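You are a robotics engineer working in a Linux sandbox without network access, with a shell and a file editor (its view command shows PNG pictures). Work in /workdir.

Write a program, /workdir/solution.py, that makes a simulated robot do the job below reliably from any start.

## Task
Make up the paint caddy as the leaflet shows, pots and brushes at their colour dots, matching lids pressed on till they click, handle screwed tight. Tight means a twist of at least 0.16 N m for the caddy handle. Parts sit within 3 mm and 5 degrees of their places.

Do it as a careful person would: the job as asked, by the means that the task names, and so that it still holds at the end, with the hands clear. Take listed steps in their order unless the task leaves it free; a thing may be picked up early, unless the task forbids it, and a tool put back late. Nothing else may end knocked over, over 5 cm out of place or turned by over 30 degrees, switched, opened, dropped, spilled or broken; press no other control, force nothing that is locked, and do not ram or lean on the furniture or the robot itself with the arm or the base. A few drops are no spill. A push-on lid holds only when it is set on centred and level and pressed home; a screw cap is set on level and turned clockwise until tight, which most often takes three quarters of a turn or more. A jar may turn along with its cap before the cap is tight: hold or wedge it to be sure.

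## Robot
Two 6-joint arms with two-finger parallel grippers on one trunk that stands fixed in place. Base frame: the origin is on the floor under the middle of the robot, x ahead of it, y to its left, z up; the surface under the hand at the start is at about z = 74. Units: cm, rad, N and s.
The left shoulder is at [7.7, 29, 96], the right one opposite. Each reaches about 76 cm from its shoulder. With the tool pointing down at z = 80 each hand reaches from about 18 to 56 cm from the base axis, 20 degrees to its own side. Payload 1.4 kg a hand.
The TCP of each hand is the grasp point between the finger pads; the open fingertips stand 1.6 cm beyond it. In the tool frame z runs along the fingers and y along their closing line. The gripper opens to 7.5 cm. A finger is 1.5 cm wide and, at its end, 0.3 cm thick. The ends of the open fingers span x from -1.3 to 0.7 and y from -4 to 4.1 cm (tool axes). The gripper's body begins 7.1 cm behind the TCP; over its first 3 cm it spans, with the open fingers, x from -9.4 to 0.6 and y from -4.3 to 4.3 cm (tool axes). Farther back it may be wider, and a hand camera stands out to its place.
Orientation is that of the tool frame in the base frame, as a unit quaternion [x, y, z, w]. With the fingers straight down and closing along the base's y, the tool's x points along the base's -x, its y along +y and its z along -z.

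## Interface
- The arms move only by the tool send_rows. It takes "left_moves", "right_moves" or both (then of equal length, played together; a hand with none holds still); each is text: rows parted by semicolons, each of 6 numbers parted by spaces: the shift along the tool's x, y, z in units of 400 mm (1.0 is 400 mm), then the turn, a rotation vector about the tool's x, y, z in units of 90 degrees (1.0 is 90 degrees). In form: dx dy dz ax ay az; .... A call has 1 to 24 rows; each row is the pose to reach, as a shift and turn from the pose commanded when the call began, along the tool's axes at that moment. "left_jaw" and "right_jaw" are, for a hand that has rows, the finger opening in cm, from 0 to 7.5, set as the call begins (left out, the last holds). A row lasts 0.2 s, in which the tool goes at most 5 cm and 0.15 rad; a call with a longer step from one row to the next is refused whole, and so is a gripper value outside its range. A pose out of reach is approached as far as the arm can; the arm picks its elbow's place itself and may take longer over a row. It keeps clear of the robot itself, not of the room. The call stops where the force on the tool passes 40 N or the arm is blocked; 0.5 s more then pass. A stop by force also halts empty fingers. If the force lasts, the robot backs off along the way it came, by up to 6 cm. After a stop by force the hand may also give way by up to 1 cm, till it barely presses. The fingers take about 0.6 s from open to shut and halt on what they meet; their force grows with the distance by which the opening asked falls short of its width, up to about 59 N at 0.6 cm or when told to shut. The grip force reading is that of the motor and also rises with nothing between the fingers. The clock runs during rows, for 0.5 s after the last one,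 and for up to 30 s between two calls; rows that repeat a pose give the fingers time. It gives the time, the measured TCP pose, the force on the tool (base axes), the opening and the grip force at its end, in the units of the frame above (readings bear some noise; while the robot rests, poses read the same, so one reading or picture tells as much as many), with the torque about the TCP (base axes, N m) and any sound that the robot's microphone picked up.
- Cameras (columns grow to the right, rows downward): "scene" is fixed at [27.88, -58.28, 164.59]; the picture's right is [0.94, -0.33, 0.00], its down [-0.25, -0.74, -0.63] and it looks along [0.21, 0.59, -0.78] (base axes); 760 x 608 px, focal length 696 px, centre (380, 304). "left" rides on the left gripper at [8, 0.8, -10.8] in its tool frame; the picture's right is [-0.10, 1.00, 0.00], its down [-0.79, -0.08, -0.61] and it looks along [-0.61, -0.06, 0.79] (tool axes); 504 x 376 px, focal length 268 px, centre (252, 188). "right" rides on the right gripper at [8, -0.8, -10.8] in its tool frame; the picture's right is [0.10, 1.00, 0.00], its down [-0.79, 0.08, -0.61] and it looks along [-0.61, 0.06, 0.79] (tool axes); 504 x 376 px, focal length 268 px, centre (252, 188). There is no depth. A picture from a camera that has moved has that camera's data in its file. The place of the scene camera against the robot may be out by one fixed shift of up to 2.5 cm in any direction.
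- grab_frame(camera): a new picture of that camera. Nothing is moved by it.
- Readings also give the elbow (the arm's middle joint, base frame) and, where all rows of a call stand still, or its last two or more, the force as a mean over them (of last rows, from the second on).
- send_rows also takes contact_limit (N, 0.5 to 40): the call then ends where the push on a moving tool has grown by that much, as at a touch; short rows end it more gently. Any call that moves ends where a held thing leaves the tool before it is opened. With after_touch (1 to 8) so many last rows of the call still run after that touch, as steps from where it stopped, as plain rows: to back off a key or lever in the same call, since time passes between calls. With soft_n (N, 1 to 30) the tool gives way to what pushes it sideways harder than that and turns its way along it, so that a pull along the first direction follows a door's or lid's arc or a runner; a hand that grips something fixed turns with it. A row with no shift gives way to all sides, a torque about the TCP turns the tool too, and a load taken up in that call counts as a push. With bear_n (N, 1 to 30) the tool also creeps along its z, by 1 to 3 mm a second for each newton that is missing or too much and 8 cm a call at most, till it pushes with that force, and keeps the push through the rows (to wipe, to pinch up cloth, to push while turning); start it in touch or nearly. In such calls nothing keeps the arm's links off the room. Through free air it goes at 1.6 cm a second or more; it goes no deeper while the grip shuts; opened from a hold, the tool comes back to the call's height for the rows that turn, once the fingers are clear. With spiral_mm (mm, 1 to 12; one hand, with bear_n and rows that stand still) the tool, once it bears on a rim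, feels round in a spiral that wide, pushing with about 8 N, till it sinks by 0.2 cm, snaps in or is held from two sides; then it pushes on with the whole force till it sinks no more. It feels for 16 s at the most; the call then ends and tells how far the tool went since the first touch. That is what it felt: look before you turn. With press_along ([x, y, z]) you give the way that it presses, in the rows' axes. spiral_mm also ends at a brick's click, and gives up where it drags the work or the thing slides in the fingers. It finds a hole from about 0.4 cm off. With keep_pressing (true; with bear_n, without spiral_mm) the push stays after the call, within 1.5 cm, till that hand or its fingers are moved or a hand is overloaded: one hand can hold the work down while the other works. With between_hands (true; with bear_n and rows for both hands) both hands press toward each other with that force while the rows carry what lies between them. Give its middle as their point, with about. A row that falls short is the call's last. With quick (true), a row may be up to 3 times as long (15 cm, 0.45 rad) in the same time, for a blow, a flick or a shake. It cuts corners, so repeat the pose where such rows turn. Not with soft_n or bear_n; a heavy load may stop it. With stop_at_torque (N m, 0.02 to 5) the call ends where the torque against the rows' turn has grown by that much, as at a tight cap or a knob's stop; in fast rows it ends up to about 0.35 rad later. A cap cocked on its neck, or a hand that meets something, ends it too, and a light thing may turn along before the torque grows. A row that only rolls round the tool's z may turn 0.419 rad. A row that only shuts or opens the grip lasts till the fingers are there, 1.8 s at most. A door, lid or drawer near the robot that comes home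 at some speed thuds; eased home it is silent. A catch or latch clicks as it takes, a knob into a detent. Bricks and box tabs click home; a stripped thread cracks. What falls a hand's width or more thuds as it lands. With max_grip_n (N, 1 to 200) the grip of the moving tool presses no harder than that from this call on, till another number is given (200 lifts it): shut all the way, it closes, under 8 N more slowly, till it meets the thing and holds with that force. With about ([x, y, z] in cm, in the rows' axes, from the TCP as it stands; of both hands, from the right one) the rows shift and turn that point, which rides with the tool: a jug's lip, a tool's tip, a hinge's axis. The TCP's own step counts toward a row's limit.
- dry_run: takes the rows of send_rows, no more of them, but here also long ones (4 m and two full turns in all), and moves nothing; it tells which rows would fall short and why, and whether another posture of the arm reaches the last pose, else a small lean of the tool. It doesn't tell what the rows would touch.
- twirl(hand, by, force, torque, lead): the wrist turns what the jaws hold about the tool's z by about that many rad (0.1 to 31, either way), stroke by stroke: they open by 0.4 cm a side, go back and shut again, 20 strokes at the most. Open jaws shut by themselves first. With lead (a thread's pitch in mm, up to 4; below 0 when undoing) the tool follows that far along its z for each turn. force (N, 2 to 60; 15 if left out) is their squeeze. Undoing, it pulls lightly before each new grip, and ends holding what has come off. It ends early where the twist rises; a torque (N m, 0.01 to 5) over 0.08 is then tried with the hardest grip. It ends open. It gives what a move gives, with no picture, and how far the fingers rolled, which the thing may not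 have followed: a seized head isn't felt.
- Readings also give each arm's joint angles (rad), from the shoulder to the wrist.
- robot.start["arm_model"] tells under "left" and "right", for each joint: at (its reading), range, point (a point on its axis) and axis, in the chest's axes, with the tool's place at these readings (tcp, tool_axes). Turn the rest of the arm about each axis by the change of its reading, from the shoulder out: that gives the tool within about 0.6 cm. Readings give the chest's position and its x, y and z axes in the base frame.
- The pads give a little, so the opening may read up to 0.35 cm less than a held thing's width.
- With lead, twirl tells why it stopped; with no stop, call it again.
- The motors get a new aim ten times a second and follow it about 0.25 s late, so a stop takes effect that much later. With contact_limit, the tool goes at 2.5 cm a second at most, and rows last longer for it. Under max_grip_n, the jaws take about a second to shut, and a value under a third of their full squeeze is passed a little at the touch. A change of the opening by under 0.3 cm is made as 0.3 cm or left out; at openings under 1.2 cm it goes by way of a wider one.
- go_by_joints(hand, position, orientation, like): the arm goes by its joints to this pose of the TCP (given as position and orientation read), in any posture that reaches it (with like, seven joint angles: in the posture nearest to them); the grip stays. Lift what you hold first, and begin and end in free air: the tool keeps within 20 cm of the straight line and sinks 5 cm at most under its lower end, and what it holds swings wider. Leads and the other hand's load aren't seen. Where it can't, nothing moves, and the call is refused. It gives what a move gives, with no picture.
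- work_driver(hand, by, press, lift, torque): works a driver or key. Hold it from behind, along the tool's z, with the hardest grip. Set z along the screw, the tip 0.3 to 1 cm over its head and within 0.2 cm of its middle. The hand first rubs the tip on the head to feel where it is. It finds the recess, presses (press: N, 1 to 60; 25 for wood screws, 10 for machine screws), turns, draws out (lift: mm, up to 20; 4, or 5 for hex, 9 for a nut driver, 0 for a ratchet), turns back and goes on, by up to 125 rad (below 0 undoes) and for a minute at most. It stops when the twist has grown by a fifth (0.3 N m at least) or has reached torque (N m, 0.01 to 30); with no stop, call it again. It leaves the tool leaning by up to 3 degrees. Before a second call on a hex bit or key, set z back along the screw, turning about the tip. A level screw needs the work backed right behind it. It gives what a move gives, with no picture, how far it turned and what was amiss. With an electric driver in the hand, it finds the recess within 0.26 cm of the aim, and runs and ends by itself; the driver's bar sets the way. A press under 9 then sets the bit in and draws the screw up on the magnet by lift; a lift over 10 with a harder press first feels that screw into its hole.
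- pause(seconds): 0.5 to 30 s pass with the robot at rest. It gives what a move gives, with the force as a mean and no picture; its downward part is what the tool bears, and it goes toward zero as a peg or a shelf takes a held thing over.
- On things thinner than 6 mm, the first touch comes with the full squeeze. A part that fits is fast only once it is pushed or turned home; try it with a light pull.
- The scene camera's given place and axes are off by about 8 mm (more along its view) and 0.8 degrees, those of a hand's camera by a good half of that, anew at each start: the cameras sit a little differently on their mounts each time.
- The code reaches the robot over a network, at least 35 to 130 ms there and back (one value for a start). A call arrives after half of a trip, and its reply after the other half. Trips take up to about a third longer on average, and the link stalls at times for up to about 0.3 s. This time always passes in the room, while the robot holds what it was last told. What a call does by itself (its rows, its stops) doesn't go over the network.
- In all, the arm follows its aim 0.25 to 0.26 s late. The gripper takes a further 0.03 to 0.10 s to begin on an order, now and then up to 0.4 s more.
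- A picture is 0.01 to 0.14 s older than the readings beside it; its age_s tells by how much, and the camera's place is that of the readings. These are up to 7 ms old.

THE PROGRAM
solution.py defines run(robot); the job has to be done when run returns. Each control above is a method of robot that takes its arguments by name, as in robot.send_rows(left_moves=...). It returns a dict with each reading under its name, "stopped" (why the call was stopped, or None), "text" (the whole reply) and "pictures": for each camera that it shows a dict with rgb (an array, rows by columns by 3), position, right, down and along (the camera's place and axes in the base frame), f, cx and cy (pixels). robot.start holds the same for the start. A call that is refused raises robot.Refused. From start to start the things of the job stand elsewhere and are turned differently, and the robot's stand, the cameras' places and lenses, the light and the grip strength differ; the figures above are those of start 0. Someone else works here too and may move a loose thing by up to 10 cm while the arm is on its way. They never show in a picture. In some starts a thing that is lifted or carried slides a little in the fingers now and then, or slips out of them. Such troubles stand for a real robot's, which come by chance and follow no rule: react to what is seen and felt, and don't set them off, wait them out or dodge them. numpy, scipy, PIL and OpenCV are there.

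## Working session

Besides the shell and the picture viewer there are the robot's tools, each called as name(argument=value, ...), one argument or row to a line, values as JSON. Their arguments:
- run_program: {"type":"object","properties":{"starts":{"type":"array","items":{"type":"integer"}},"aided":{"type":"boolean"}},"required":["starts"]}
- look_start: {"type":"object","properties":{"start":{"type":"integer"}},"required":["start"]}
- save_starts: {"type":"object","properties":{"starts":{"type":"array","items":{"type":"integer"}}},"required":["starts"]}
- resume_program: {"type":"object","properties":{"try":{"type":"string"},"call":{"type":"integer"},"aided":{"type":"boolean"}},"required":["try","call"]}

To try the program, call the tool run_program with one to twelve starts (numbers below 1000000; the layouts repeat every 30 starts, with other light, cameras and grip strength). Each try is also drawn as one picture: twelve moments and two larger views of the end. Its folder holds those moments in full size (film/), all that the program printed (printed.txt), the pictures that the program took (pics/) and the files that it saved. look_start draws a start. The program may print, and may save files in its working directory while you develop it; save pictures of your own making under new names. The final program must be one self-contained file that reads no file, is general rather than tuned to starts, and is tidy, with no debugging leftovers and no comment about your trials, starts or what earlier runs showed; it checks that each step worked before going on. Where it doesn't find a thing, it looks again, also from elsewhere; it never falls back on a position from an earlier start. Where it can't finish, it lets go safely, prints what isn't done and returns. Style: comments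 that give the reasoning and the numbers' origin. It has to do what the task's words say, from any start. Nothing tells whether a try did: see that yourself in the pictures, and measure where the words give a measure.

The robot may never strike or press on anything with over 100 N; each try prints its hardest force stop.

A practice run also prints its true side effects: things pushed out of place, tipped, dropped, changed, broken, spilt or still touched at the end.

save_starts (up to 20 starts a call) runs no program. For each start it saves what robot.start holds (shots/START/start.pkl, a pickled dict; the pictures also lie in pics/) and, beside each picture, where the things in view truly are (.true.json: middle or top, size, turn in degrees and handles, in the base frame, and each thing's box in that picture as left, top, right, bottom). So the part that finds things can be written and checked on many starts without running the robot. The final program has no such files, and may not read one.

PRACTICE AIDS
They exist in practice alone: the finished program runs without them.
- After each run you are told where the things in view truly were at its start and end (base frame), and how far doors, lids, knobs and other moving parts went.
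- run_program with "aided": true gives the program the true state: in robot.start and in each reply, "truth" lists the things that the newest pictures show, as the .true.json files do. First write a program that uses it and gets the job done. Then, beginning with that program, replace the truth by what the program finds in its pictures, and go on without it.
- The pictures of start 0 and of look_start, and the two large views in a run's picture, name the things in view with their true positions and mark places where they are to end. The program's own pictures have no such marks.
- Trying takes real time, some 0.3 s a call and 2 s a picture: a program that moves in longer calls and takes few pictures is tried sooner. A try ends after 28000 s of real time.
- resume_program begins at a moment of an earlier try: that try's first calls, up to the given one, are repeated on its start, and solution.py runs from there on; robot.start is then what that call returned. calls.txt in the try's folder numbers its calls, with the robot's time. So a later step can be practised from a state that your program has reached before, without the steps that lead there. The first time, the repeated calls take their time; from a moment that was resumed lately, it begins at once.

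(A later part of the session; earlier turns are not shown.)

```bash
cd /workdir/dev; cat src/80_skills.py
```

```text
# ---------------------------------------------------------------- handling

class Hands(Bench):
    """Picking up, carrying and putting in."""

    def rests(self, thing, away=()):
        """Poses on free, flat ground where the thing can be set down to be taken anew, well clear of the things `away`."""
        caddy, size = self.caddy, thing.size
        P = np.array(list(itertools.product(np.arange(27, 60, 3.0), np.arange(-48, 58, 3.0), [0.0])))
        P[:, 2] = caddy.ground(P)
        others = [o for o in self.fixtures() + self.standing([thing]) if not getattr(o, 'ground', False)]
        room = np.min([o.distance(P + UP) for o in others] + [norm(P - o.p, axis=1) - 12 for o in away]
                      + [-caddy.inside(P, DECK_BOX), np.abs(caddy.inside(P, MAT_BOX)) + 1.5], 0)
        spots = []
        for p in P[np.argsort(-room)][:np.sum(room > size + 2)]:
            if all(norm(p - spot) > 9 for spot in spots):
                spots.append(p)
        poses = []
        if thing.kind in ('pot', 'lid', 'beaker'):
            poses += [(p + thing.shape.half * UP, upright(axis)) for p in spots for axis in [UP] + [-UP] * bool(thing.R[2, 2] < -0.3)]
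        if thing.R[2, 2] < 0.7 or not poses:
            poses += [(p + height * UP, R) for p in spots for height, R in thing.lying(12)]
        return poses

    def pick(self, thing, hop):
        """Takes the thing and lifts it; False if a close look shows that the grasp has to be chosen anew."""
        arm, grip, held = hop.arm, hop.grip, in_hand(hop.grip, np.array(hop.lean))

        def tool():
            R = thing.R @ aim(hop.azimuth, hop.lean)
            return thing.p - R @ held[0], R
        p, R = tool()
        self.travel(arm, arm.path(p + 5 * way_out(R), R), min(grip.width + OPENING + 1, 7.5))
        view = self.look(arm)
        self.review(view, thing)
        if not self.confirm(view, thing) or any(norm(t.p - thing.p) < 16 for t in self.strays()):
            return False
        p, R = tool()
        tips = p + np.vstack([finger(side, grip.width)[:4] for side in (-1, 1)]) @ R.T
        # The thing rests on the ground, so its height in the picture tells how far the arm's model is off here.
        foot = np.vstack(thing.hulls())
        rise = np.clip(np.min(foot[:, 2] - self.caddy.ground(foot)), -0.6, 0.6) if thing.kind == 'lid' else 0
        height = np.min(tips[:, 2] - self.caddy.ground(tips)) - rise
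        p = p + max(0.2 - height, 0) * UP
        for goal in (p + 1.5 * way_out(R), p):
            arm.move(arm.line(goal, R), jaw=grip.width + OPENING)
            if norm(arm.pose()[0] - goal) > 1.3:
                thing.lost = True
                self.withdraw(arm, grip.width + OPENING)
                raise Trouble('the hand met something on its way to the %s' % thing.name)
        arm.trim(np.zeros(3), p, 0.12, 2)
        if height < 0.35:  # a flat thing: the ground sets the height better than the arm can
            arm.press(np.tile(arm.path(p - 0.3 * UP, R), (3, 1)), np.array(grip.pad), -1.0 * UP)
            if arm.reply[arm.side + '_force'][2] > 11:  # fingertips that bear harder than this catch as they shut
                arm.relax()
        at = arm.pose()[0] - p
        arm.grip(0, max_grip_n=grip.force)
        arm.send([arm.command] * 3)
        if DEBUG: print('  at', at, 'gap', arm.gap, arm.reply[arm.side + '_gripper_force'])
        p, R = arm.pose()
        if not grip.width - 0.5 < arm.gap < grip.width + 0.3:
            gap, thing.lost = arm.gap, True
            self.withdraw(arm, grip.width + OPENING)
            raise Trouble('the fingers shut to %.1f cm, not on the %s' % (gap, thing.name))
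        thing.held, arm.load = ((R.T @ (thing.p - p)) * [1, 0, 1], held[1]), thing
        thing.grip, thing.views, thing.fallen, thing.placed = grip, [], False, False
        if not thing.threaded:
            arm.move(arm.line(p + grip.lift * UP, R))
        self.feel(arm, self.look(arm))
        return True

    def holds(self, arm):
        return arm.gap > arm.load.grip.width - 0.55

    def feel(self, arm, view):
        """Measures how the load lies in the fingers, from the hand's own picture."""
        thing = arm.load
        if not self.holds(arm):
            raise Trouble('the %s is no longer in the fingers' % thing.name)
        self.finder.tones(view)  # this takes the camera's place in the room, so it comes first
        views, (p, R), pad = [view.seen_from(*view.tool)], thing.held, np.array(thing.grip.pad)

        def fitted(angle, slide):
            swing = rot('y', rad(angle))
            fit = align(views, thing.shape.outline, pad + swing @ (p - pad) + slide, swing @ R, spread((0.3, 0.1, 0.3), 2), (5, 3, 2, 2))
            # Rims and highlights offer false matches, so a change has to be worth it: 1.2 % more edges for each degree.
            return fit.matched / (fit.visible + 10) - 0.012 * deg(norm(rotvec(fit.R @ R.T))) - 0.06 * norm(fit.p - p), fit
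        # It may have slid along the pads, or turned between them.
        slides = np.vstack([0 * UP, ring(0.3, 4) @ rot('x', np.pi / 2).T, -0.7 * R[:, 2], -1.2 * R[:, 2]])
        score, fit = max((fitted(0, slide) for slide in slides), key=lambda option: option[0])
        if score < 0.75:
            score, fit = max([(score, fit)] + [fitted(angle, slide) for angle in (-5, 5, -10, 10, -16, 16, -24, 24) for slide in slides[:5]],
                             key=lambda option: option[0])
        if DEBUG: print('  held', fit.matched, fit.visible, (fit.p - thing.held[0]).round(2), deg(rotvec(fit.R @ thing.held[1].T)).round(1))
        p, R = thing.held = fit.p, fit.R
        if thing.kind == 'brush':
            thing.held = p + self.finder.slid(views, thing, p, R) * R[:, 2], R
            if DEBUG and norm(thing.held[0] - p): print('slid', thing.held[0] - p)
        if thing.kind == 'pot' and unit(views[0].p - p) @ R[:, 2] > -0.25:  # unless its foot faces the camera and mirrors the hand
            thing.held = p, self.finder.righted(views, thing, p, R)
            if thing.held[1][:, 2] @ R[:, 2] < 0:
                raise Trouble('the %s is the other way up than it seemed' % thing.name)

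    def facing(self, arm, p, R, tilt=0):
        """The axes R, spun about their z so that the arm can best hold its load there as it now lies in the fingers."""
        thing = arm.load
        cost = postures(arm, thing.grip, p, R, [part[None] for part in thing.held], self.fixtures() + self.standing(), tilt, 0)[0]
        if not np.isfinite(cost.min()):
            raise Trouble('the %s cannot be put there as it lies in the fingers' % thing.name)
        return R @ rot('z', rad(AZIMUTHS[cost.argmin()]))

    def withdraw(self, arm, jaw):
        arm.relax()
        arm.grip(jaw)
        arm.send([arm.command] * 2)
        arm.back_off(way_out(arm.pose()[1]), 4)

    def let_go(self, arm):
        thing = arm.load
        thing.p, thing.R = arm.load_pose()
        arm.load = thing.held = None
        self.withdraw(arm, thing.grip.width + 1.1)

    def set_down(self, arm, p, R):
        thing, rest = arm.load, (p, R)
        R = self.facing(arm, p, R)
        self.travel(arm, arm.path(*arm.tool_for(p + 3 * UP, R)))
        self.feel(arm, self.look(arm))
        tcp, axes = arm.tool_for(p, R)
        tips = tcp + finger(1, arm.gap)[:4] @ axes.T
        p = p + max(self.caddy.ground(p) - tips[:, 2].min(), 0) * UP  # the fingertips may meet the ground first
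        arm.move(arm.line(*arm.tool_for(p + 0.5 * UP, R)))
        arm.press(arm.line(*arm.tool_for(p - 0.1 * UP, R), 0.3), thing.held[0], -1.5 * UP)
        if DEBUG: print('  down', (arm.load_pose()[0] - p).round(2))
        self.let_go(arm)
        thing.p, thing.R = np.r_[thing.p[:2], rest[0][2]], rest[1]

    # -- into the caddy

    def goal(self, thing):
        """Its pose when the hand lets go of it."""
        return self.caddy.at(thing.home, SEAT[thing.kind] + (0.7 if thing.kind in ('pot', 'beaker') else 0)), self.caddy.R

    def hook(self, arm, level, start, stages):
        """Brings a round thing to a seat that is hardly wider than it. It leans toward the hand, so that its near edge
        dips in first; drawn against the seat's wall, that edge centres it as it is righted.

        Each stage gives steps of (shift ahead, height of that edge over `level`, share of the lean) and the push (N)
        downward and ahead. Returns the height over `level` at which the thing's foot has come to rest.
        """
        thing = arm.load
        radius, half, tilt = thing.shape.radius, thing.shape.half, TILTS[thing.kind]
        R = self.facing(arm, *self.goal(thing), tilt)
        ahead, edge = R[:, 0], np.array([-radius, 0, -half])
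        # The edge finds its way from 0.3 cm to either side, so after two misses the next tries go that far aside.
        aside, thing.tries = R[:, 1] * (0, 0, 0.3, -0.3)[thing.tries % 4], thing.tries + 1

        def tool(caddy, shift, height, lean):
            axes = R @ rot('y', -rad(lean * tilt))
            return arm.tool_for(caddy.at(thing.home, level + height) + aside + (shift - radius) * ahead - axes @ edge, axes)
        self.travel(arm, arm.path(*tool(self.caddy, start[0], 3, 1)))
        view = self.look(arm)
        self.feel(arm, view)
        caddy, point = view.caddy, thing.held[0] + thing.held[1] @ edge
        arm.move(arm.line(*tool(caddy, *start, 1)))
        arm.trim(point, caddy.at(thing.home) + aside + (start[0] - radius) * ahead, 0.1)

        def where():
            p, axes = arm.load_pose()
            at = (p + axes @ edge - caddy.at(thing.home, level)) @ R + [radius, 0, 0]
            return at.round(2), deg(rotvec(R.T @ axes)).round(1)
        if DEBUG: print('  over', *where())
        for steps, down, forth in stages:
            arm.press(np.array([arm.path(*tool(caddy, *step)) for step in steps]), point, forth * ahead - down * UP)
            if DEBUG and thing.kind != 'pot': print('   ', *where())
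        if DEBUG: print('  in', *where())
        return arm.load_pose()[0][2] - half - caddy.at(thing.home, level)[2]

    def sink(self, arm):
        """Lowers a pot or the beaker 1.4 cm into its well; from there it slides to the bottom."""
        stages = ((((0.33, 0.2, 1), (0.33, -0.1, 1), (0.33, -0.3, 1)), 1.5, 0),
                  (((0.23, -0.35, 1), (0.13, -0.4, 1), (0.03, -0.5, 1), (0.03, -0.6, 1)), 2.5, -1.5),
                  (((0.03, -0.7, 0.7), (0.03, -0.8, 0.4), (0, -1, 0), (0, -1.4, 0)), 2.5, -0.5))
        if self.hook(arm, DECK, (0.33, 0.5), stages) > -1:
            raise Trouble('the %s did not go into its well' % arm.load.name)

    def cap(self, arm):
        """Sets the lid over the neck of its pot, centred and level, and presses it, harder each time, till it is heard to snap."""
        lid = arm.load
        stages = ((((-0.3, 0.7, 1), (-0.3, 0.4, 1), (-0.3, 0.2, 1)), 1.5, 0),
                  (((-0.2, 0.1, 1), (-0.1, 0.05, 1), (0, 0, 1), (0.05, 0, 1)), 2, 1.5),
                  (((0.05, 0, 0.7), (0.05, 0, 0.4), (0, 0, 0), (0, 0, 0)), 2.5, 0.7))
        arm.heard = ''
        # Over the neck it rests 0.1 cm above its seat, on the rim 0.5 cm.
        if self.hook(arm, SEAT['lid'] - lid.shape.half, (-0.3, 1.1), stages) > 0.36:
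            raise Trouble('the %s does not go over the neck of its pot' % lid.name)
        p, R = arm.load_pose()
        seated = arm.path(*arm.tool_for(p - 0.3 * UP, upright(R[:, 2]).T @ R))
        for force in (13, 19):
            ramp = np.r_[np.linspace(3, force, 6)[1:], force, force, force, np.linspace(force, 3, 4)[1:]]
            try:
                arm.press(np.tile(seated, (len(ramp), 1)), lid.held[0], -ramp[:, None] * UP)
            finally:
                lid.fast = 'snap' in arm.heard or 'click' in arm.heard
            if DEBUG: print('  pressed', force, arm.load_pose()[0] - p, arm.load_pose()[1][:, 2], 'snap' in arm.heard)
            if lid.fast:
                return
        raise Trouble('the %s did not click' % lid.name)

    def watch(self, arm):
        """Has the other hand measure the load against the caddy, from two sides if it can. The load's place in the fingers
        is set to suit, which takes up the errors of the holding arm's model."""
        thing, other = arm.load, arm.other
        p, R = arm.load_pose()
        foot = p - R[:, 2] * thing.shape.half
        views = []
        for slope, swing in ((52, -35), (52, 35), (35, 0), (65, 70), (65, -70)):
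            if len(views) < 2:
                views += self.peek(other, foot, 24, slope, swing, 7.5, hiding=self.known() + self.other_arm(other), unlike=views)
        views = [self.caddy.steadied(view) for view in self.finder.seeing(views, foot, self.known())]
        p, R = arm.load_pose()

        def fitted(shift):
            fit = align(views, thing.shape.outline, p + shift, R, spread(0.5, 3), (7, 5, 3, 2, 2))
            # Edges alone may belong to its neighbour; the colour between them tells.
            return fit, self.finder.rating(views, thing, fit.p, fit.R)
        shifts = np.vstack([0 * UP, ring(0.5, 4), ring(1.1, 8), 0.6 * UP, -0.6 * UP, -1.2 * UP])
        fit, rating = max(map(fitted, shifts), key=lambda f: f[0].matched + 100 * f[1] - 10 * norm(f[0].p - p))
        if DEBUG: print('  watched', len(views), fit.matched, fit.visible, '%.2f' % rating, fit.p - p, deg(rotvec(fit.R @ R.T)), [(fit.p - v.p).round(0) for v in views], 'mid', self.caddy.local(fit.p) - np.r_[thing.home, 0]); tell(self, thing)
        if fit.matched < max(40, 0.5 * fit.visible) or rating < 0.12:
            raise Trouble('the %s is not seen where it should be' % thing.name)
        p = self.finder.footed(views, fit.p + (p - fit.p) @ fit.R[:, 2] * fit.R[:, 2], fit.R) if thing.kind == 'brush' else fit.p
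        if DEBUG: print('  footed', self.caddy.local(p) - np.r_[thing.home, 0])
        tcp, axes = arm.pose()
        thing.held = axes.T @ (p - tcp), axes.T @ fit.R

    def stick(self, arm, top, least):
        """Brings the foot of a slim thing down on its place, which begins at the height `top`, till it is `least` cm in."""
        thing = arm.load
        half = thing.shape.half
        R = self.facing(arm, *self.goal(thing))

        def tool(height, shift=0 * UP):
            return arm.tool_for(self.caddy.at(thing.home, top + height + half) + R @ shift, R)

        def foot():
            p, axes = arm.load_pose()
            return (p - half * axes[:, 2] - self.caddy.at(thing.home, top)) @ R
        self.travel(arm, arm.path(*tool(2.5)))
        self.feel(arm, self.look(arm))
        for shift in np.vstack([0 * UP, 0 * UP, ring(0.2, 4)[[0, 2, 1, 3]]]):
            # A miss may have turned it in the fingers, so it is measured anew each time.
            arm.move(arm.line(*tool(1.5)))
            self.watch(arm)
            point = thing.held[0] - half * thing.held[1][:, 2]
            arm.move(arm.line(*tool(0.5, shift)))
            arm.trim(point, self.caddy.at(thing.home) + R @ shift, 0.05)
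            if DEBUG: print('  over', foot(), deg(rotvec(R.T @ arm.load_pose()[1])))
            for heights, force in (((0.3, 0.1, -0.1, -0.3), 0.7), ((-0.5, -0.7, -0.9, -0.9), 1.5)):
                arm.press(np.array([arm.path(*tool(height, shift)) for height in heights]), point, -force * UP)
                if DEBUG: print('  in', foot(), np.round(arm.reply[arm.side + '_force']))
            if foot()[2] < -least and thing.kind == 'handle':  # it sinks just as well beside its stud
                self.watch(arm)
                if DEBUG: print('  foot', foot())
            if foot()[2] < -least and norm(foot()[:2]) < 0.65:
                return tool, point, foot
        raise Trouble('the %s did not go into its place' % thing.name)

    def plant(self, arm):
        """Stands a brush in its hole and takes it down to the bottom."""
        brush = arm.load
        tool, point, foot = self.stick(arm, DECK, 0.5)
        bottom = SEAT['brush'] - brush.shape.half - DECK
        for heights in np.array_split(np.arange(-1, bottom - 0.3, -0.25), 2):
            arm.press(np.array([arm.path(*tool(height)) for height in heights]), point, -2 * UP)
            if DEBUG: print('  in', foot(), np.round(arm.reply[arm.side + '_force']))
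        if foot()[2] > bottom + 0.55 or norm(foot()[:2]) > 0.6:
            raise Trouble('the %s does not reach the bottom of its hole' % brush.name)

    def stroke(self, arm):
        """The readings, 2.5 degrees apart, at which the hand goes round the handle clockwise, and which of them it is at."""
        handle = arm.load
        R = arm.load_pose()[1]
        angles = np.arange(120, -121, -2.5)
        R = rot('z', heading_of(R) + rad(angles)) @ handle.held[1].T
        q = arm.readings_for(self.caddy.at(STUD, SEAT['handle'] + 0.25) - R @ handle.held[0], R)
        free = (arm.kin.margin(q) > 0.08) & (clearance(arm, q, hand_balls(arm, 4.6, False), self.obstacles(arm)) > 0.8)
        stretches, now = ndimage.label(free | (angles == 0))[0], len(angles) // 2
        stretch = np.flatnonzero((stretches == stretches[now]) & (np.abs(angles) <= 65))
        if DEBUG: print('  range', angles[stretch[[0, -1]]])
        if len(stretch) < 12:
            raise Trouble('there is no room to turn the handle')
        return q[stretch], now - stretch[0]

    def screw(self, arm):
        """Sets the handle on its stud and turns it clockwise, stroke by stroke, till it is tight.

        At a squeeze of 30 N the pads slip on the knob at about 0.45 N m: well over the 0.16 N m asked for, and half of
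        what would turn the caddy. So the grip serves as a slipping clutch.
        """
        handle = arm.load
        if handle.threaded:
            self.watch(arm)
        else:
            self.stick(arm, DECK + 1.3, 0.4)
        point = handle.held[0] - handle.shape.half * handle.held[1][:, 2]
        q, now = self.stroke(arm)
        handle.threaded = True
        turned, twists, friction = 0, [0, 0, 0], None

        def advance(count, push):
            arm.press(q[now + 2:now + 2 * count + 1:2], point, -push * UP)
            if DEBUG and 'heard' in arm.reply['text']: print([l for l in arm.reply['text'].split('\n') if 'heard' in l])
            return min(count, (len(q) - 1 - now) // 2) * 2, arm.reply[arm.side + '_moment'][2]
        arm.grip(0, max_grip_n=30)
        while turned < 3000:  # the thread takes a little over four turns
            if now + 2 < len(q):
                steps, moment = advance(1 if twists[-1] > 0.12 else 5, 3 if turned < 360 else 1)
                now, turned = now + steps, turned + 2.5 * steps
                twists.append(0 if friction is None else moment - friction)
                if np.mean(twists[-4:]) > 0.24 and min(twists[-3:]) > 0.16:
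                    if DEBUG: print('  tight', turned, np.array(twists[-12:]), friction)
                    handle.fast = True
                    return
                continue
            if DEBUG: print('  turn', turned, np.array(twists[-4:]))
            arm.relax()
            arm.grip(4.6)
            arm.move(q[:now:3][::-1])
            if friction is None:  # the joints' friction shows in the moment too, so it is measured in a stroke with open fingers
                now, moments = 0, []
                while now + 2 < len(q):
                    steps, moment = advance(3, 0)
                    now, moments = now + steps, moments + [moment]
                friction = np.median(moments)
                arm.move(q[:now:3][::-1])
            now = 0
            arm.grip(0, max_grip_n=30)
            arm.send([arm.command] * 2)
            if not self.holds(arm):
                raise Trouble('the fingers have slipped off the handle')
        handle.threaded = False
        raise Trouble('the handle does not get tight')
```

```bash
cd /workdir/dev; cat src/85_job.py src/30_arm.py
```

```text
# ---------------------------------------------------------------- the job

STEPS = ('pot', 'lid', 'beaker', 'brush', 'handle')  # the leaflet's order
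MISHAPS = Trouble, ValueError, cv2.error  # a picture that shows too little to fit ends in one of the last two


class Job(Hands):
    """The leaflet's steps in their order, each one checked, and tried again where it did not work."""

    def way(self, thing, failures=0, without=(), away=()):
        def planned(*grips):
            return plan(list(self.arms.values()), thing, grips, self.goal(thing), self.fixtures() + self.standing([thing, *without]),
                        lambda: self.rests(thing, away), failures, bool(away))
        grip, spare = GRIPS[thing.kind], SPARE_GRIPS.get(thing.kind)
        return planned(grip) or spare and planned(grip, *spare)

    def next_hop(self, thing, failures):
        """The thing to take next and how: this one or, if others are in its way, the first of the fewest that must go."""
        hop = self.way(thing, failures)
        if hop:
            return thing, hop
        # A brush that is in its place may have to go too: the hand does not fit between two of them.
        near = sorted((t for t in self.standing([thing]) if not t.placed and norm(t.p - thing.p) < 25 or t.kind == thing.kind == 'brush'),
                      key=lambda t: norm(t.p - thing.p))
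        for count in (1, 2, 3):
            ways = [(blockers, self.way(thing, failures, blockers)) for blockers in itertools.combinations(near[:4], count)]
            for blockers, _ in sorted((way for way in ways if way[1]), key=lambda way: way[1].cost):
                for blocker in blockers:
                    hop = self.way(blocker, failures, away=[thing])
                    if hop:
                        return blocker, hop
        thing.lost = True  # it may lie otherwise than it seems
        raise Trouble('there is no way to take the %s' % thing.name)

    def measure_seat(self, views, thing):
        """How far from its place the pictures show it: infinite if they don't show it there, None if they show too little."""
        seat, others = self.caddy.at(thing.home, SEAT[thing.kind]), [t for t in self.known([thing]) if t.home != thing.home]
        views = [self.caddy.steadied(view) for view in self.finder.seeing(views, seat, others)]
        fit = max((align(views, self.finder.shape(thing, seat, np.eye(3)).outline, seat + rise * UP, np.eye(3),
                         spread((0.15, 0.15, 0.4), 2), (6, 4, 3, 2)) for rise in (0, 0.5)), key=lambda fit: fit.matched - 10 * norm(fit.p - seat))
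        rating = self.finder.rating(views, thing, fit.p, fit.R)
        if DEBUG: print('  in place?', thing.name, fit.matched, fit.visible, '%.2f' % rating, fit.p - seat, fit.R[:, 2]); tell(self, thing)
        if fit.visible < 25:
            return None
        # A thin brush in shade shows little colour, so nearly all of its edges will do instead.
        there = rating > 0.25 and fit.matched > 0.55 * fit.visible or thing.kind == 'brush' and rating > 0.05 and fit.matched > 0.9 * fit.visible
        if there and thing.kind in SUNK_HEADFIRST:
            there = self.finder.righted(views, thing, fit.p, fit.R)[2, 2] > 0
        return fit.p - seat if there else np.full(3, np.inf)

    @staticmethod
    def seated(thing, miss):
        """The seats leave under 0.2 cm of play, and what sticks on the way in stands 0.5 cm high or more. A brush
        drops freely, may lean by 2 degrees in its hole, and shows too few edges across its length to tell its height."""
        aside, height = (0.7, 1.0) if thing.kind == 'brush' else (0.45, 0.35)
        return norm(miss[:2]) < aside and abs(miss[2]) < height

    def in_place(self, thing, arm, glance=()):
        """Whether it is seen in its place: in the picture `glance`, or else from two more sides."""
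        def near(miss):
            return miss is not None and self.seated(thing, miss)
        if glance and near(self.measure_seat(glance, thing)):
            return True
        self.park(arm.other)
        seat, views = self.caddy.at(thing.home, SEAT[thing.kind]), []
        for swing in (-30, 30):
            views += self.peek(arm, seat + UP, 26, 50, swing, 7.5, hiding=[t for t in self.known() if t.home != thing.home], unlike=views)
        miss = self.measure_seat(views, thing)
        if miss is not None and np.isfinite(miss).all():
            thing.p, thing.R, thing.lost = seat + miss, np.eye(3), False
        return miss is None and bool(glance) or near(miss)

    def put_in(self, arm):
        thing = arm.load
        {'pot': self.sink, 'beaker': self.sink, 'lid': self.cap, 'brush': self.plant, 'handle': self.screw}[thing.kind](arm)
        self.let_go(arm)
        self.seat(thing)
        glance = self.look(arm.other if thing.kind in ('brush', 'handle') else arm)
        thing.placed, thing.lost = False, True
        if not self.in_place(thing, arm, [glance]):
            raise Trouble('the %s is not seen in its place' % thing.name)
        self.seat(thing)

    def recover(self):
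        """After trouble: frees the hands from whatever they touch, and notes what has slid in the fingers or left them."""
        for arm in self.arms.values():
            arm.read(self.robot.pause(seconds=1))
            if arm.load and not self.holds(arm):
                thing = arm.load
                thing.p, thing.R = arm.load_pose()
                arm.load, thing.held, thing.lost = None, None, True
            try:
                if arm.load and (arm.load.threaded or arm.load.fast):
                    arm.load.lost = True
                    self.let_go(arm)
                if clearance(arm, arm.q, hand_balls(arm, arm.gap), self.obstacles(arm)) < 1.5:
                    arm.relax()
                    arm.back_off(UP, 3)
                if arm.load:
                    self.feel(arm, self.look(arm))
            except MISHAPS as why:
                print(why)
        if self.doubts:
            try:
                self.follow_caddy()
            except MISHAPS as why:
                print(why)

    def regain(self, thing):
        """Finds a lost thing. One that was lost over its place may have dropped into it."""
        seat, done = self.caddy.at(thing.home, SEAT[thing.kind]), thing.fast or thing.kind not in ('lid', 'handle')
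        if thing.p is not None and norm((thing.p - seat)[:2]) < 3:
            if self.in_place(thing, min(self.arms.values(), key=lambda arm: norm(arm.kin.base - seat))) and done:
                return self.seat(thing)
        if thing.lost:
            self.search(thing)
        on_seat = self.seated(thing, (thing.p - seat) / 1.5) and thing.R[2, 2] > 0.99
        thing.threaded &= on_seat
        if done and on_seat:
            self.seat(thing)

    def take(self, thing, failures):
        """Picks up the thing, or one that is in its way; False if a close look has called for a new plan."""
        taken, hop = self.next_hop(thing, int(failures))
        self.park(hop.arm.other)
        hop.arm.rest = hop.rest
        return self.pick(taken, hop)

    def deliver(self, thing):
        """Works at one thing till it is in its place."""
        failures = tries = self.doubts = 0
        base = self.things['pot', thing.colour] if thing.kind == 'lid' else None
        for _ in range(50):
            if thing.placed or failures > 13 or thing.missed > 1:
                break
            arm = next((arm for arm in self.arms.values() if arm.load), None)
            lost = [thing] if thing.lost else self.strays()
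            try:
                if arm and arm.load is thing and (thing.threaded or arm.rest is None and tries < 4
                                                  and self.suits(arm, *self.goal(thing), TILTS.get(thing.kind, 0))):
                    tries += 1
                    self.put_in(arm)
                elif arm:
                    failures += arm.rest is None
                    arm.load.fallen = arm.rest is None  # if it would not go in, it may be the other way up than it seemed
                    if base and tries > 3:  # and so may its pot
                        base.placed, base.lost = False, True
                    self.set_aside(arm)
                elif lost:
                    self.regain(lost[0])
                elif base and not base.placed:
                    self.deliver(base)
                    if not base.placed:
                        break
                else:
                    tries = 0
                    failures += 0.4 * (not self.take(thing, failures))
            except MISHAPS as why:
                print(why)
                failures += 1
                self.recover()

    def suits(self, arm, p, R, tilt=0):
        try:
            self.facing(arm, p, R, tilt)
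        except Trouble:
            return False
        return True

    def set_aside(self, arm):
        """Sets the load down at its planned rest or, failing that, at the nearest that suits the way it lies in the fingers."""
        thing = arm.load
        self.park(arm.other)
        rests = sorted(self.rests(thing), key=lambda pose: norm(pose[0] - thing.p))
        for pose in [arm.rest] * bool(arm.rest) + rests:
            if self.suits(arm, *pose):
                return self.set_down(arm, *pose)
        # It lies too askew for any of them, so it is lowered on free ground as it is, to settle and be found anew.
        for (p, _), lean in itertools.product(rests, (20, 45)):
            R = aim(deg(np.arctan2(*(p - arm.kin.base)[1::-1])), lean)
            q = arm.readings_for(p + (thing.size + 2) * UP - R @ thing.held[0], R)
            if arm.kin.margin(q) > 0.15 and clearance(arm, q, hand_balls(arm, arm.gap), self.obstacles(arm)) > 1:
                self.travel(arm, q)
                return self.lower(arm)
        raise Trouble('there is no place to set the %s down' % thing.name)

    def lower(self, arm):
        """Takes the load straight down till it bears on something, and lets go."""
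        (p, R), thing = arm.pose(), arm.load
        foot = thing.balls(*arm.load_pose())[:, :3]
        for drop in np.arange(1, np.min(foot[:, 2] - self.caddy.ground(foot)) + 1):
            arm.press(arm.line(p - drop * UP, R, 0.5), thing.held[0], -1.5 * UP)
            if arm.pose()[0][2] > p[2] - drop + 0.8:
                break
        thing.lost = True
        self.let_go(arm)

    def attempt(self, step, *arguments):
        """Whether the step has worked in three tries at most."""
        for _ in range(3):
            try:
                step(*arguments)
                return True
            except MISHAPS as why:
                print(why)
                self.recover()
        return False

    def inspect(self):
        """A last look from both sides; what is not seen in its place has to be found and done again."""
        views = []
        for arm in self.arms.values():
            self.park(arm.other)
            for swing in (-25, 25):
                views += self.peek(arm, self.caddy.at(DECK_BOX.mean(0), DECK + 3), 36, 45, swing, 7.5)
        for thing in self.things.values():
            if thing.placed and not (thing.kind == 'pot' and self.things['lid', thing.colour].placed):  # a lid hides its pot
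                miss = self.measure_seat(views, thing)
                if miss is not None and not self.seated(thing, miss):
                    thing.placed, thing.lost = False, True
        for thing in self.strays():
            self.regain(thing)

    def work(self):
        if not self.attempt(self.survey):
            return
        # The far row first, and of the brushes the one in the middle of the caddy: so nothing has to be reached over.
        order = sorted(self.things.values(), key=lambda t: (STEPS.index(t.kind), -t.home[0], t.home[1] * (1 if t.kind == 'pot' else -1)))
        for _ in range(3):
            for thing in order:
                if not thing.placed and (thing.kind != 'lid' or self.things['pot', thing.colour].placed):
                    self.deliver(thing)
                    if DEBUG: print('==', thing.name, thing.placed, 'clock %.0f' % max(a.reply['clock'] for a in self.arms.values()))
            self.attempt(self.empty_hands)
            self.attempt(self.inspect)
            if all(thing.placed for thing in order):
                return

    def empty_hands(self):
        for arm in self.arms.values():
            if arm.load:
                self.set_aside(arm)

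    def finish(self):
        """Leaves the hands empty and clear, and tells what is not done."""
        for arm in self.arms.values():
            self.attempt(lambda: arm.load and self.lower(arm))
            self.attempt(self.park, arm)
        undone = [thing.name for thing in self.things.values() if not thing.placed]
        print('Not in place: ' + ', '.join(undone) if undone else 'The caddy is made up.')


def run(robot):
    job = Job(robot)
    job.work()
    job.finish()


# ---------------------------------------------------------------- one arm

class Trouble(Exception):
    """A step did not work; the text tells why."""


class Arm:
    """An arm with soft, sticking joints whose readings are off by degrees: its command, and a model of where it truly is."""

    STIFFNESS = np.array([80.0, 80, 80, 10, 10, 10])  # N m/rad, from the force read at known command offsets
    # Friction stops each joint this far short of its command, moving up and moving down. Refined as the arm moves.
    TRAIL = rad([[0.33, 1.3, 0.9, 1.25, 0.95, 0.8], [-0.33, -1.7, -1.25, -1.3, -0.95, -0.8]])
    # The errors of the readings, as expected and their spread (from fits to pictures of the caddy). For each joint:
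    # zero offset, sag per unit of weight, play and gain. Then shift and tilt of the shoulder and of the camera's mount.
    EXPECTED = np.r_[rad([0, 0.1, 1.2, 1.2, 0, 0]), rad([0, 0.04, -0.12, 1, 0.63, 0]), -rad([0.19, 0.13, 0.03, 0.07, 0.15, 0.07]),
                     rad([0.12, 0.06, -0.17, 0.16, -0.07, 0]), 0, 0, 0, rad([0, -0.94]), np.zeros(6)]
    SPREAD = np.r_[rad([3, 0.45, 0.45, 2.6, 1.8, 2.7]), rad([0.01, 0.01, 0.03, 0.12, 0.2, 0.1]), rad([0.03] * 6),
                   rad([0.05, 0.06, 0.1, 0.06, 0.15, 0.06]), 3, 3, 0.3, rad([0.25, 0.35]), [0.5] * 3, rad([0.35] * 3)]
    MIDDLE = rad([0, 25, 75, 65, 0, 0])  # the usual posture, about which the gains count

    def __init__(self, robot, side):
        start = robot.start
        self.robot, self.side = robot, side
        self.kin = Kinematics(start['arm_model'][side], np.array(start['chest position']))
        self.trail, self.errors = self.TRAIL.copy(), self.EXPECTED.copy()
        self.other = None
        self.read_own(start)
        self.command = self.q.copy()
        p, R = self.kin.pose(self.q)
        given = View(start['pictures'][side])
        self.mount = R.T @ (given.p - p), R.T @ given.R
        self.sightings, self.finger_fit = [], None
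        self.load = self.rest = None  # the thing in the fingers, and where it is to be set down if not in its place
< truncated lines 294-298 >
...ad_own(reply)
        self.other.read_own(reply)

    def read_own(self, reply):
        # The joints read to 0.0005 rad and the TCP to 0.01 cm, so the TCP's reading sharpens the joints'.
        q = self.kin.angles(reply[self.side + '_joint angles'])
        axes, points, tcp, _ = self.kin.chain(q)
        J, miss = np.cross(axes, tcp - points).T, np.array(reply[self.side + '_position']) - tcp
        self.q = q + J.T @ np.linalg.solve(J @ J.T + np.eye(3) * (0.01 / 0.0005) ** 2, miss)
        self.gap = reply[self.side + '_finger_gap']
        self.reply = reply

    # -- where it truly is

    def slack(self):
        """To which side each joint's play is taken up, -1 to 1."""
        return np.tanh(2 * (self.command - self.q) / self.TRAIL[0])

    def weight(self, q):
        """The torque of the arm's own weight on each joint (kg dm), from rough masses of its four main parts."""
        axes, points, _, R = self.kin.chain(q)
        middles = [(points[..., i, :] + points[..., i + 1, :]) / 2 for i in (1, 2, 3)] + [points[..., 4, :] + 6 * R[..., 2]]
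        torque = np.zeros_like(q)
        for middle, mass, borne_by in zip(middles, (1.3, 1.0, 0.5, 0.8), (2, 3, 4, 6)):
            lever = middle[..., None, :] - points
            torque[..., :borne_by] += mass / 10 * (lever[..., 0] * axes[..., 1] - lever[..., 1] * axes[..., 0])[..., :borne_by]
        return torque

    def true_angles(self, q, slack, x, weight=None):
        return q + x[:6] + x[6:12] * (self.weight(q) if weight is None else weight) + x[12:18] * slack + x[18:24] * (q - self.MIDDLE)

    def chain(self, q, slack=0.0, errors=None, weight=None):
        """The joints' true axes and points and the tool's true pose at the readings q."""
        x = self.errors if errors is None else errors
        axes, points, p, R = self.kin.chain(self.true_angles(q, slack, x, weight))
        tilt, base = rot('x', x[27]) @ rot('y', x[28]), self.kin.base
        return axes @ tilt.T, (points - base) @ tilt.T + base + x[24:27], (p - base) @ tilt.T + base + x[24:27], tilt @ R

    def pose(self, q=None):
        """The true TCP position and tool axes, now or at the readings q."""
        return (self.chain(self.q, self.slack()) if q is None else self.chain(q))[2:]

    def readings_for(self, p, R):
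        x, base = self.errors, self.kin.base
        tilt = rot('x', x[27]) @ rot('y', x[28])
        true = self.kin.solve((p - base - x[24:27]) @ tilt + base, tilt.T @ R)
        q = true - x[:6]
        for _ in range(2):
            q = q + true - self.true_angles(q, 0, x)
        return q

    def jacobian(self, point, q=None):
        """Shift (cm) and turn of a point that rides with the tool, per radian of each joint."""
        axes, points, _, _ = self.chain(self.q if q is None else q)
        return np.c_[np.cross(axes, point - points), axes].T

    def on_mount(self, p, R, errors=None):
        """The camera's place and axes for a pose of the tool."""
        x = self.errors if errors is None else errors
        return p + R @ (self.mount[0] + x[29:32]), R @ turn(x[32:35]) @ self.mount[1]

    def locate(self, view):
        """Places a picture of this hand's camera by the model as it now stands."""
        view.tool = self.chain(*view.state)[2:]
        view.p, view.R = self.on_mount(*view.tool)

    # -- looking

    def look(self):
        """A picture from the hand's camera, placed by the arm's model, with the gripper's own parts hidden."""
        self.read(self.robot.pause(seconds=0.5))  # the joints creep on for a moment after a move
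        p, R = self.pose()
        view = View(self.robot.grab_frame(camera=self.side)['pictures'][self.side], *self.on_mount(p, R))
        view.arm, view.gap, view.tool, view.state = self, self.gap, (p, R), (self.q, self.slack())
        for side in (-1, 1):
            view.cover(p + finger(side, self.gap) @ R.T)
        view.cover(p + PALM @ R.T)
        return view

    def fit_fingers(self, views):
        """Finds how the camera sits on its mount from the outline of the fingers, in pictures at different openings."""
        plain = []
        for view in views:
            view = copy.copy(view)
            (view.p, view.R), view.hidden = self.mount, np.zeros_like(view.hidden)
            plain.append(view)
        # The mount's error turns about the camera, which a turn about the TCP mimics only together with a shift.
        lever = np.eye(6)
        lever[:3, 3:] = np.cross(self.mount[0], np.eye(3)).T * -1
        prior = lever.T @ spread(0.5, 0.4) @ lever
        self.finger_fit = align(plain, finger_outline, np.zeros(3), np.eye(3), prior, (24, 16, 10, 6, 4, 3, 2, 2), 6)
        self.calibrate()

    def note(self, view, fit, p, R):
        """Keeps a fit of the caddy, which stands at p and R, as one more measurement of the arm's errors."""
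        q, slack = view.state
        J = self.jacobian(p, q)
        # Besides the picture's own uncertainty, the model misses each joint by about 0.06 degrees.
        covariance = np.linalg.inv(fit.information + spread(5, 20)) + J @ J.T * rad(0.06) ** 2 + np.linalg.inv(spread(0.02, 0.02))
        self.sightings.append((q, slack, view.R.T @ (fit.p - view.p), view.R.T @ fit.R @ R.T, p,
                               np.linalg.inv(np.linalg.cholesky(covariance))))
        self.calibrate()

    def calibrate(self):
        """Least squares for the errors over all sightings of the caddy and the fit of the fingers."""
        if self.sightings:
            q, slack, seen_p, seen_R, true_p, whiten = map(np.array, zip(*self.sightings))
            weight = self.weight(q)
        if self.finger_fit:
            root = np.linalg.cholesky(self.finger_fit.information + spread(5, 20)).T
            fingers = self.mount[1].T @ (self.finger_fit.p - self.mount[0]), self.mount[1].T @ self.finger_fit.R

        def misses(x):
            parts = [(x - self.EXPECTED) / self.SPREAD]
            if self.finger_fit:
                p, R = self.on_mount(np.zeros(3), np.eye(3), x)
                parts.append(root @ np.r_[p + R @ fingers[0], rotvec(R @ fingers[1])])
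            if self.sightings:
                p, R = self.on_mount(*self.chain(q, slack, x, weight)[2:], x)
                parts.append(apply(whiten, np.c_[p + apply(R, seen_p) - true_p, rotvec(R @ seen_R)]).ravel())
            return np.concatenate(parts)

        result = least_squares(misses, self.errors, x_scale=self.SPREAD, loss='soft_l1', f_scale=2.5, max_nfev=60, ftol=1e-4)
        self.errors, self.misfit = result.x, result.fun

    # -- moving

    def send(self, path, jaw=None, retreating=False, **options):
        """Commands these joint angles one after the other, in rows within the robot's 5 cm and 0.15 rad."""
        rows, a = [], self.command
        for b in path:
            (pa, Ra), (pb, Rb) = self.kin.pose(a), self.kin.pose(b)
            count = int(max(norm(pb - pa) / 4, norm(rotvec(Ra.T @ Rb)) / 0.12, np.abs(b - a).max() / 0.15)) + 1
            rows += [a + (b - a) * (i + 1) / count for i in range(count)]
            a = b
        rows = np.clip(rows, self.kin.range[:, 0] + 0.004, self.kin.range[:, 1] - 0.004)
        rows[:, 2] = np.maximum(rows[:, 2], self.kin.bend + 0.12)  # a straight elbow would make the robot cut the row short
        if jaw is not None:
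            options[self.side + '_jaw'] = float(np.clip(jaw, 0, 7.5))
        for i in range(0, len(rows), 24):
            (p0, R0), (P, R) = self.kin.pose(self.command), self.kin.pose(rows[i:i + 24])
            steps = np.c_[(P - p0) @ R0 / 40, rotvec(R0.T @ R) / (np.pi / 2)]
            options[self.side + '_moves'] = ';'.join(' '.join('%.6f' % v for v in step) for step in steps)
            try:
                self.read(self.robot.send_rows(**options))
            except self.robot.Refused as why:
                raise Trouble('the %s arm refused a move: %s' % (self.side, why)) from why
            self.command = rows[i:i + 24][-1]
            self.heard += self.reply['text']
            if self.reply['stopped'] or 'out of reach' in self.reply['text']:
                why = self.reply['stopped']
                if why:  # a stop makes the measured pose the command of the resting arm too
                    self.other.command = self.other.q.copy()
                self.reset_command()
                if not why and not retreating:  # it may be up against the other arm, and the way it came is sure to be free
                    self.send(rows[norm(rows[:i + 24] - self.q, axis=1).argmin()::-1][:4], retreating=True)
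                raise Trouble('the %s arm was stopped: %s' % (self.side, why or 'out of reach'))

    def reset_command(self):
        """After a stop the robot has changed its command in a way that isn't told; a joint move sets it anew."""
        p, R = self.kin.pose(self.q)
        self.command = self.q.copy()
        # It is refused too near the robot's body or the other hand, so shifts away from those come next.
        for shift in ((0, 0, 0.3), (0, 0, 1.5), (2.5, 0, 1.5), (1, 3 * np.sign(self.kin.base[1]), 2), (-2, 0, 3), (4, 0, 5)):
            goal = self.kin.solve(p + shift, R)
            try:
                self.read(self.robot.go_by_joints(hand=self.side, position=list(p + shift), like=self.reply[self.side + '_joint angles'],
                                                  orientation=list(Rotation.from_matrix(R).as_quat())))
            except self.robot.Refused:
                continue
            self.command = self.q.copy() if np.isnan(goal).any() else goal
            return

    def lead(self, way):
        """What friction holds each joint back by, for ways from -1 (down) to 1 (up)."""
        return self.trail.mean(0) + np.clip(way, -1, 1) * (self.trail[0] - self.trail[1]) / 2

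    def move(self, path, **options):
        """Takes the readings along `path` through free air: each joint's command runs ahead by its friction."""
        path = np.vstack([self.q, path])
        # Easing in over the last step halves the scatter of where the joints stick.
        path = np.vstack([path[:-1], path[-2] + np.array([0.55, 0.85, 0.97, 0.999, 1])[:, None] * (path[-1] - path[-2])])
        steps, whole = np.diff(path, axis=0), path[-1] - path[0]
        moving = np.abs(path - self.q).max(0) > rad(0.12)  # finer steps drown in the joints' sticking
        leads = self.lead(np.sign(steps))
        # A joint that is to stay is left well inside its friction. The first row takes up most of the others' slack,
        # so that they set off together.
        resting = np.clip(self.command, self.q + self.lead(-0.7), self.q + self.lead(0.7))
        try:
            self.send(np.where(moving, np.vstack([self.q + self.lead(0.7 * np.sign(steps[0])), path[1:] + leads]), resting), **options)
        except Trouble as why:
            # At the end of a lift at long reach, friction alone adds up to a lag that the robot takes for a blocked arm.
            start, end, now = self.pose(np.array([path[0], path[-1], self.q]))[0]
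            if 'blocked' in str(why) and now[2] > start[2] + 1 and norm(now - end) < 1.8:
                return
            raise
        for j in np.flatnonzero((np.abs(whole) > rad(1)) & (steps[-1] * whole > 0)):
            way = int(whole[j] < 0)
            share = np.clip((self.command[j] - self.q[j]) / self.TRAIL[way, j], 0.5, 1.6)
            self.trail[way, j] += 0.25 * (share * self.TRAIL[way, j] - self.trail[way, j])

    def press(self, path, point, force, twist=(0, 0, 0), **options):
        """Goes along `path` in touch with something. The joints are springs, so commands that lie beyond the path by
        torque over stiffness make `point` (tool axes) push with `force` (N) and `twist` (N m): one for all rows, or one each."""
        p, R = self.pose(path)
        wrench = np.c_[np.broadcast_to(force, p.shape) / 100, np.broadcast_to(twist, p.shape)]
        give = np.array([w @ self.jacobian(at, q) for w, at, q in zip(wrench, p + R @ point, path)]) / self.STIFFNESS
        # Friction is made up for in the direction in which a joint moves or, where it hardly does, pushes.
        steps = np.diff(np.vstack([self.q, path]), axis=0)
        self.send(path + give + self.lead(steps / rad(0.1) + 0.5 * np.clip(give / self.TRAIL[0], -1, 1)), **options)

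    def relax(self):
        """Takes the push off all joints, where they stand."""
        self.send([self.q + self.lead(0)])

    def path(self, p, R):
        path = self.readings_for(p, R)
        if (self.kin.margin(path) < -0.01).any():
            raise Trouble('the way is out of reach')
        return path

    def line(self, p, R, step=2.0):
        """The readings along a straight way of the tool from where it is to p and R."""
        p0, R0 = self.pose(self.q)
        w = rotvec(R @ R0.T)
        count = int(max(norm(p - p0) / step, norm(w) / rad(3 * step))) + 1
        t = np.arange(1, count + 1)[:, None] / count
        return self.path(p0 + t * (p - p0), turn(t * w) @ R0)

    def back_off(self, way, distance):
        """Moves the tool that way or, where the joints don't allow it, as nearly so as they do."""
        p, R = self.pose(self.q)
        toward = unit(np.r_[(self.kin.base - p)[:2], 0])
        for step in (way, unit(way + UP), UP, unit(UP + 0.5 * toward), unit(UP - 0.5 * toward), way / 2):
            if self.kin.margin(self.readings_for(p + distance * step, R)) > 0:
                return self.move(self.line(p + distance * step, R))

    def trim(self, point, goal, within, tries=4):
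        """Brings `point` (tool axes) over or under `goal`. The big joints stick by 2 to 3 mm at the hand and the wrist's
        by a third of that, so the wrist does it alone where it can."""
        for _ in range(tries):
            p, R = self.pose()
            miss = (goal - p - R @ point)[:2]
            if norm(miss) < within:
                return
            J = self.jacobian(p + R @ point)[:2]
            best = (np.inf,)
            for joints in ([3], [4], [3, 4], [1, 4], [2, 4], [0, 3], [0, 1], [0, 2]):
                step = np.zeros(6)
                step[joints] = np.linalg.lstsq(J[:, joints], miss, rcond=None)[0]
                full = self.jacobian(p + R @ point)
                cost = (norm(J @ step - miss) ** 2 + np.sum((J[:, joints] * rad(0.2)) ** 2)
                        + (0.15 * (full[2] @ step)) ** 2 + (0.05 * deg(norm(full[3:] @ step))) ** 2)
                best = min(best, (cost, step), key=lambda option: option[0])
            self.move([self.q + best[1]])

    def grip(self, jaw, **options):
        self.send([self.command], jaw=jaw, **options)

    # -- what it holds

    def load_pose(self):
        p, R = self.pose()
        return p + R @ self.load.held[0], R @ self.load.held[1]

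    def tool_for(self, p, R):
        """Where the tool has to be for its load to have the middle p and the axes R."""
        R = R @ self.load.held[1].T
        return p - R @ self.load.held[0], R
```

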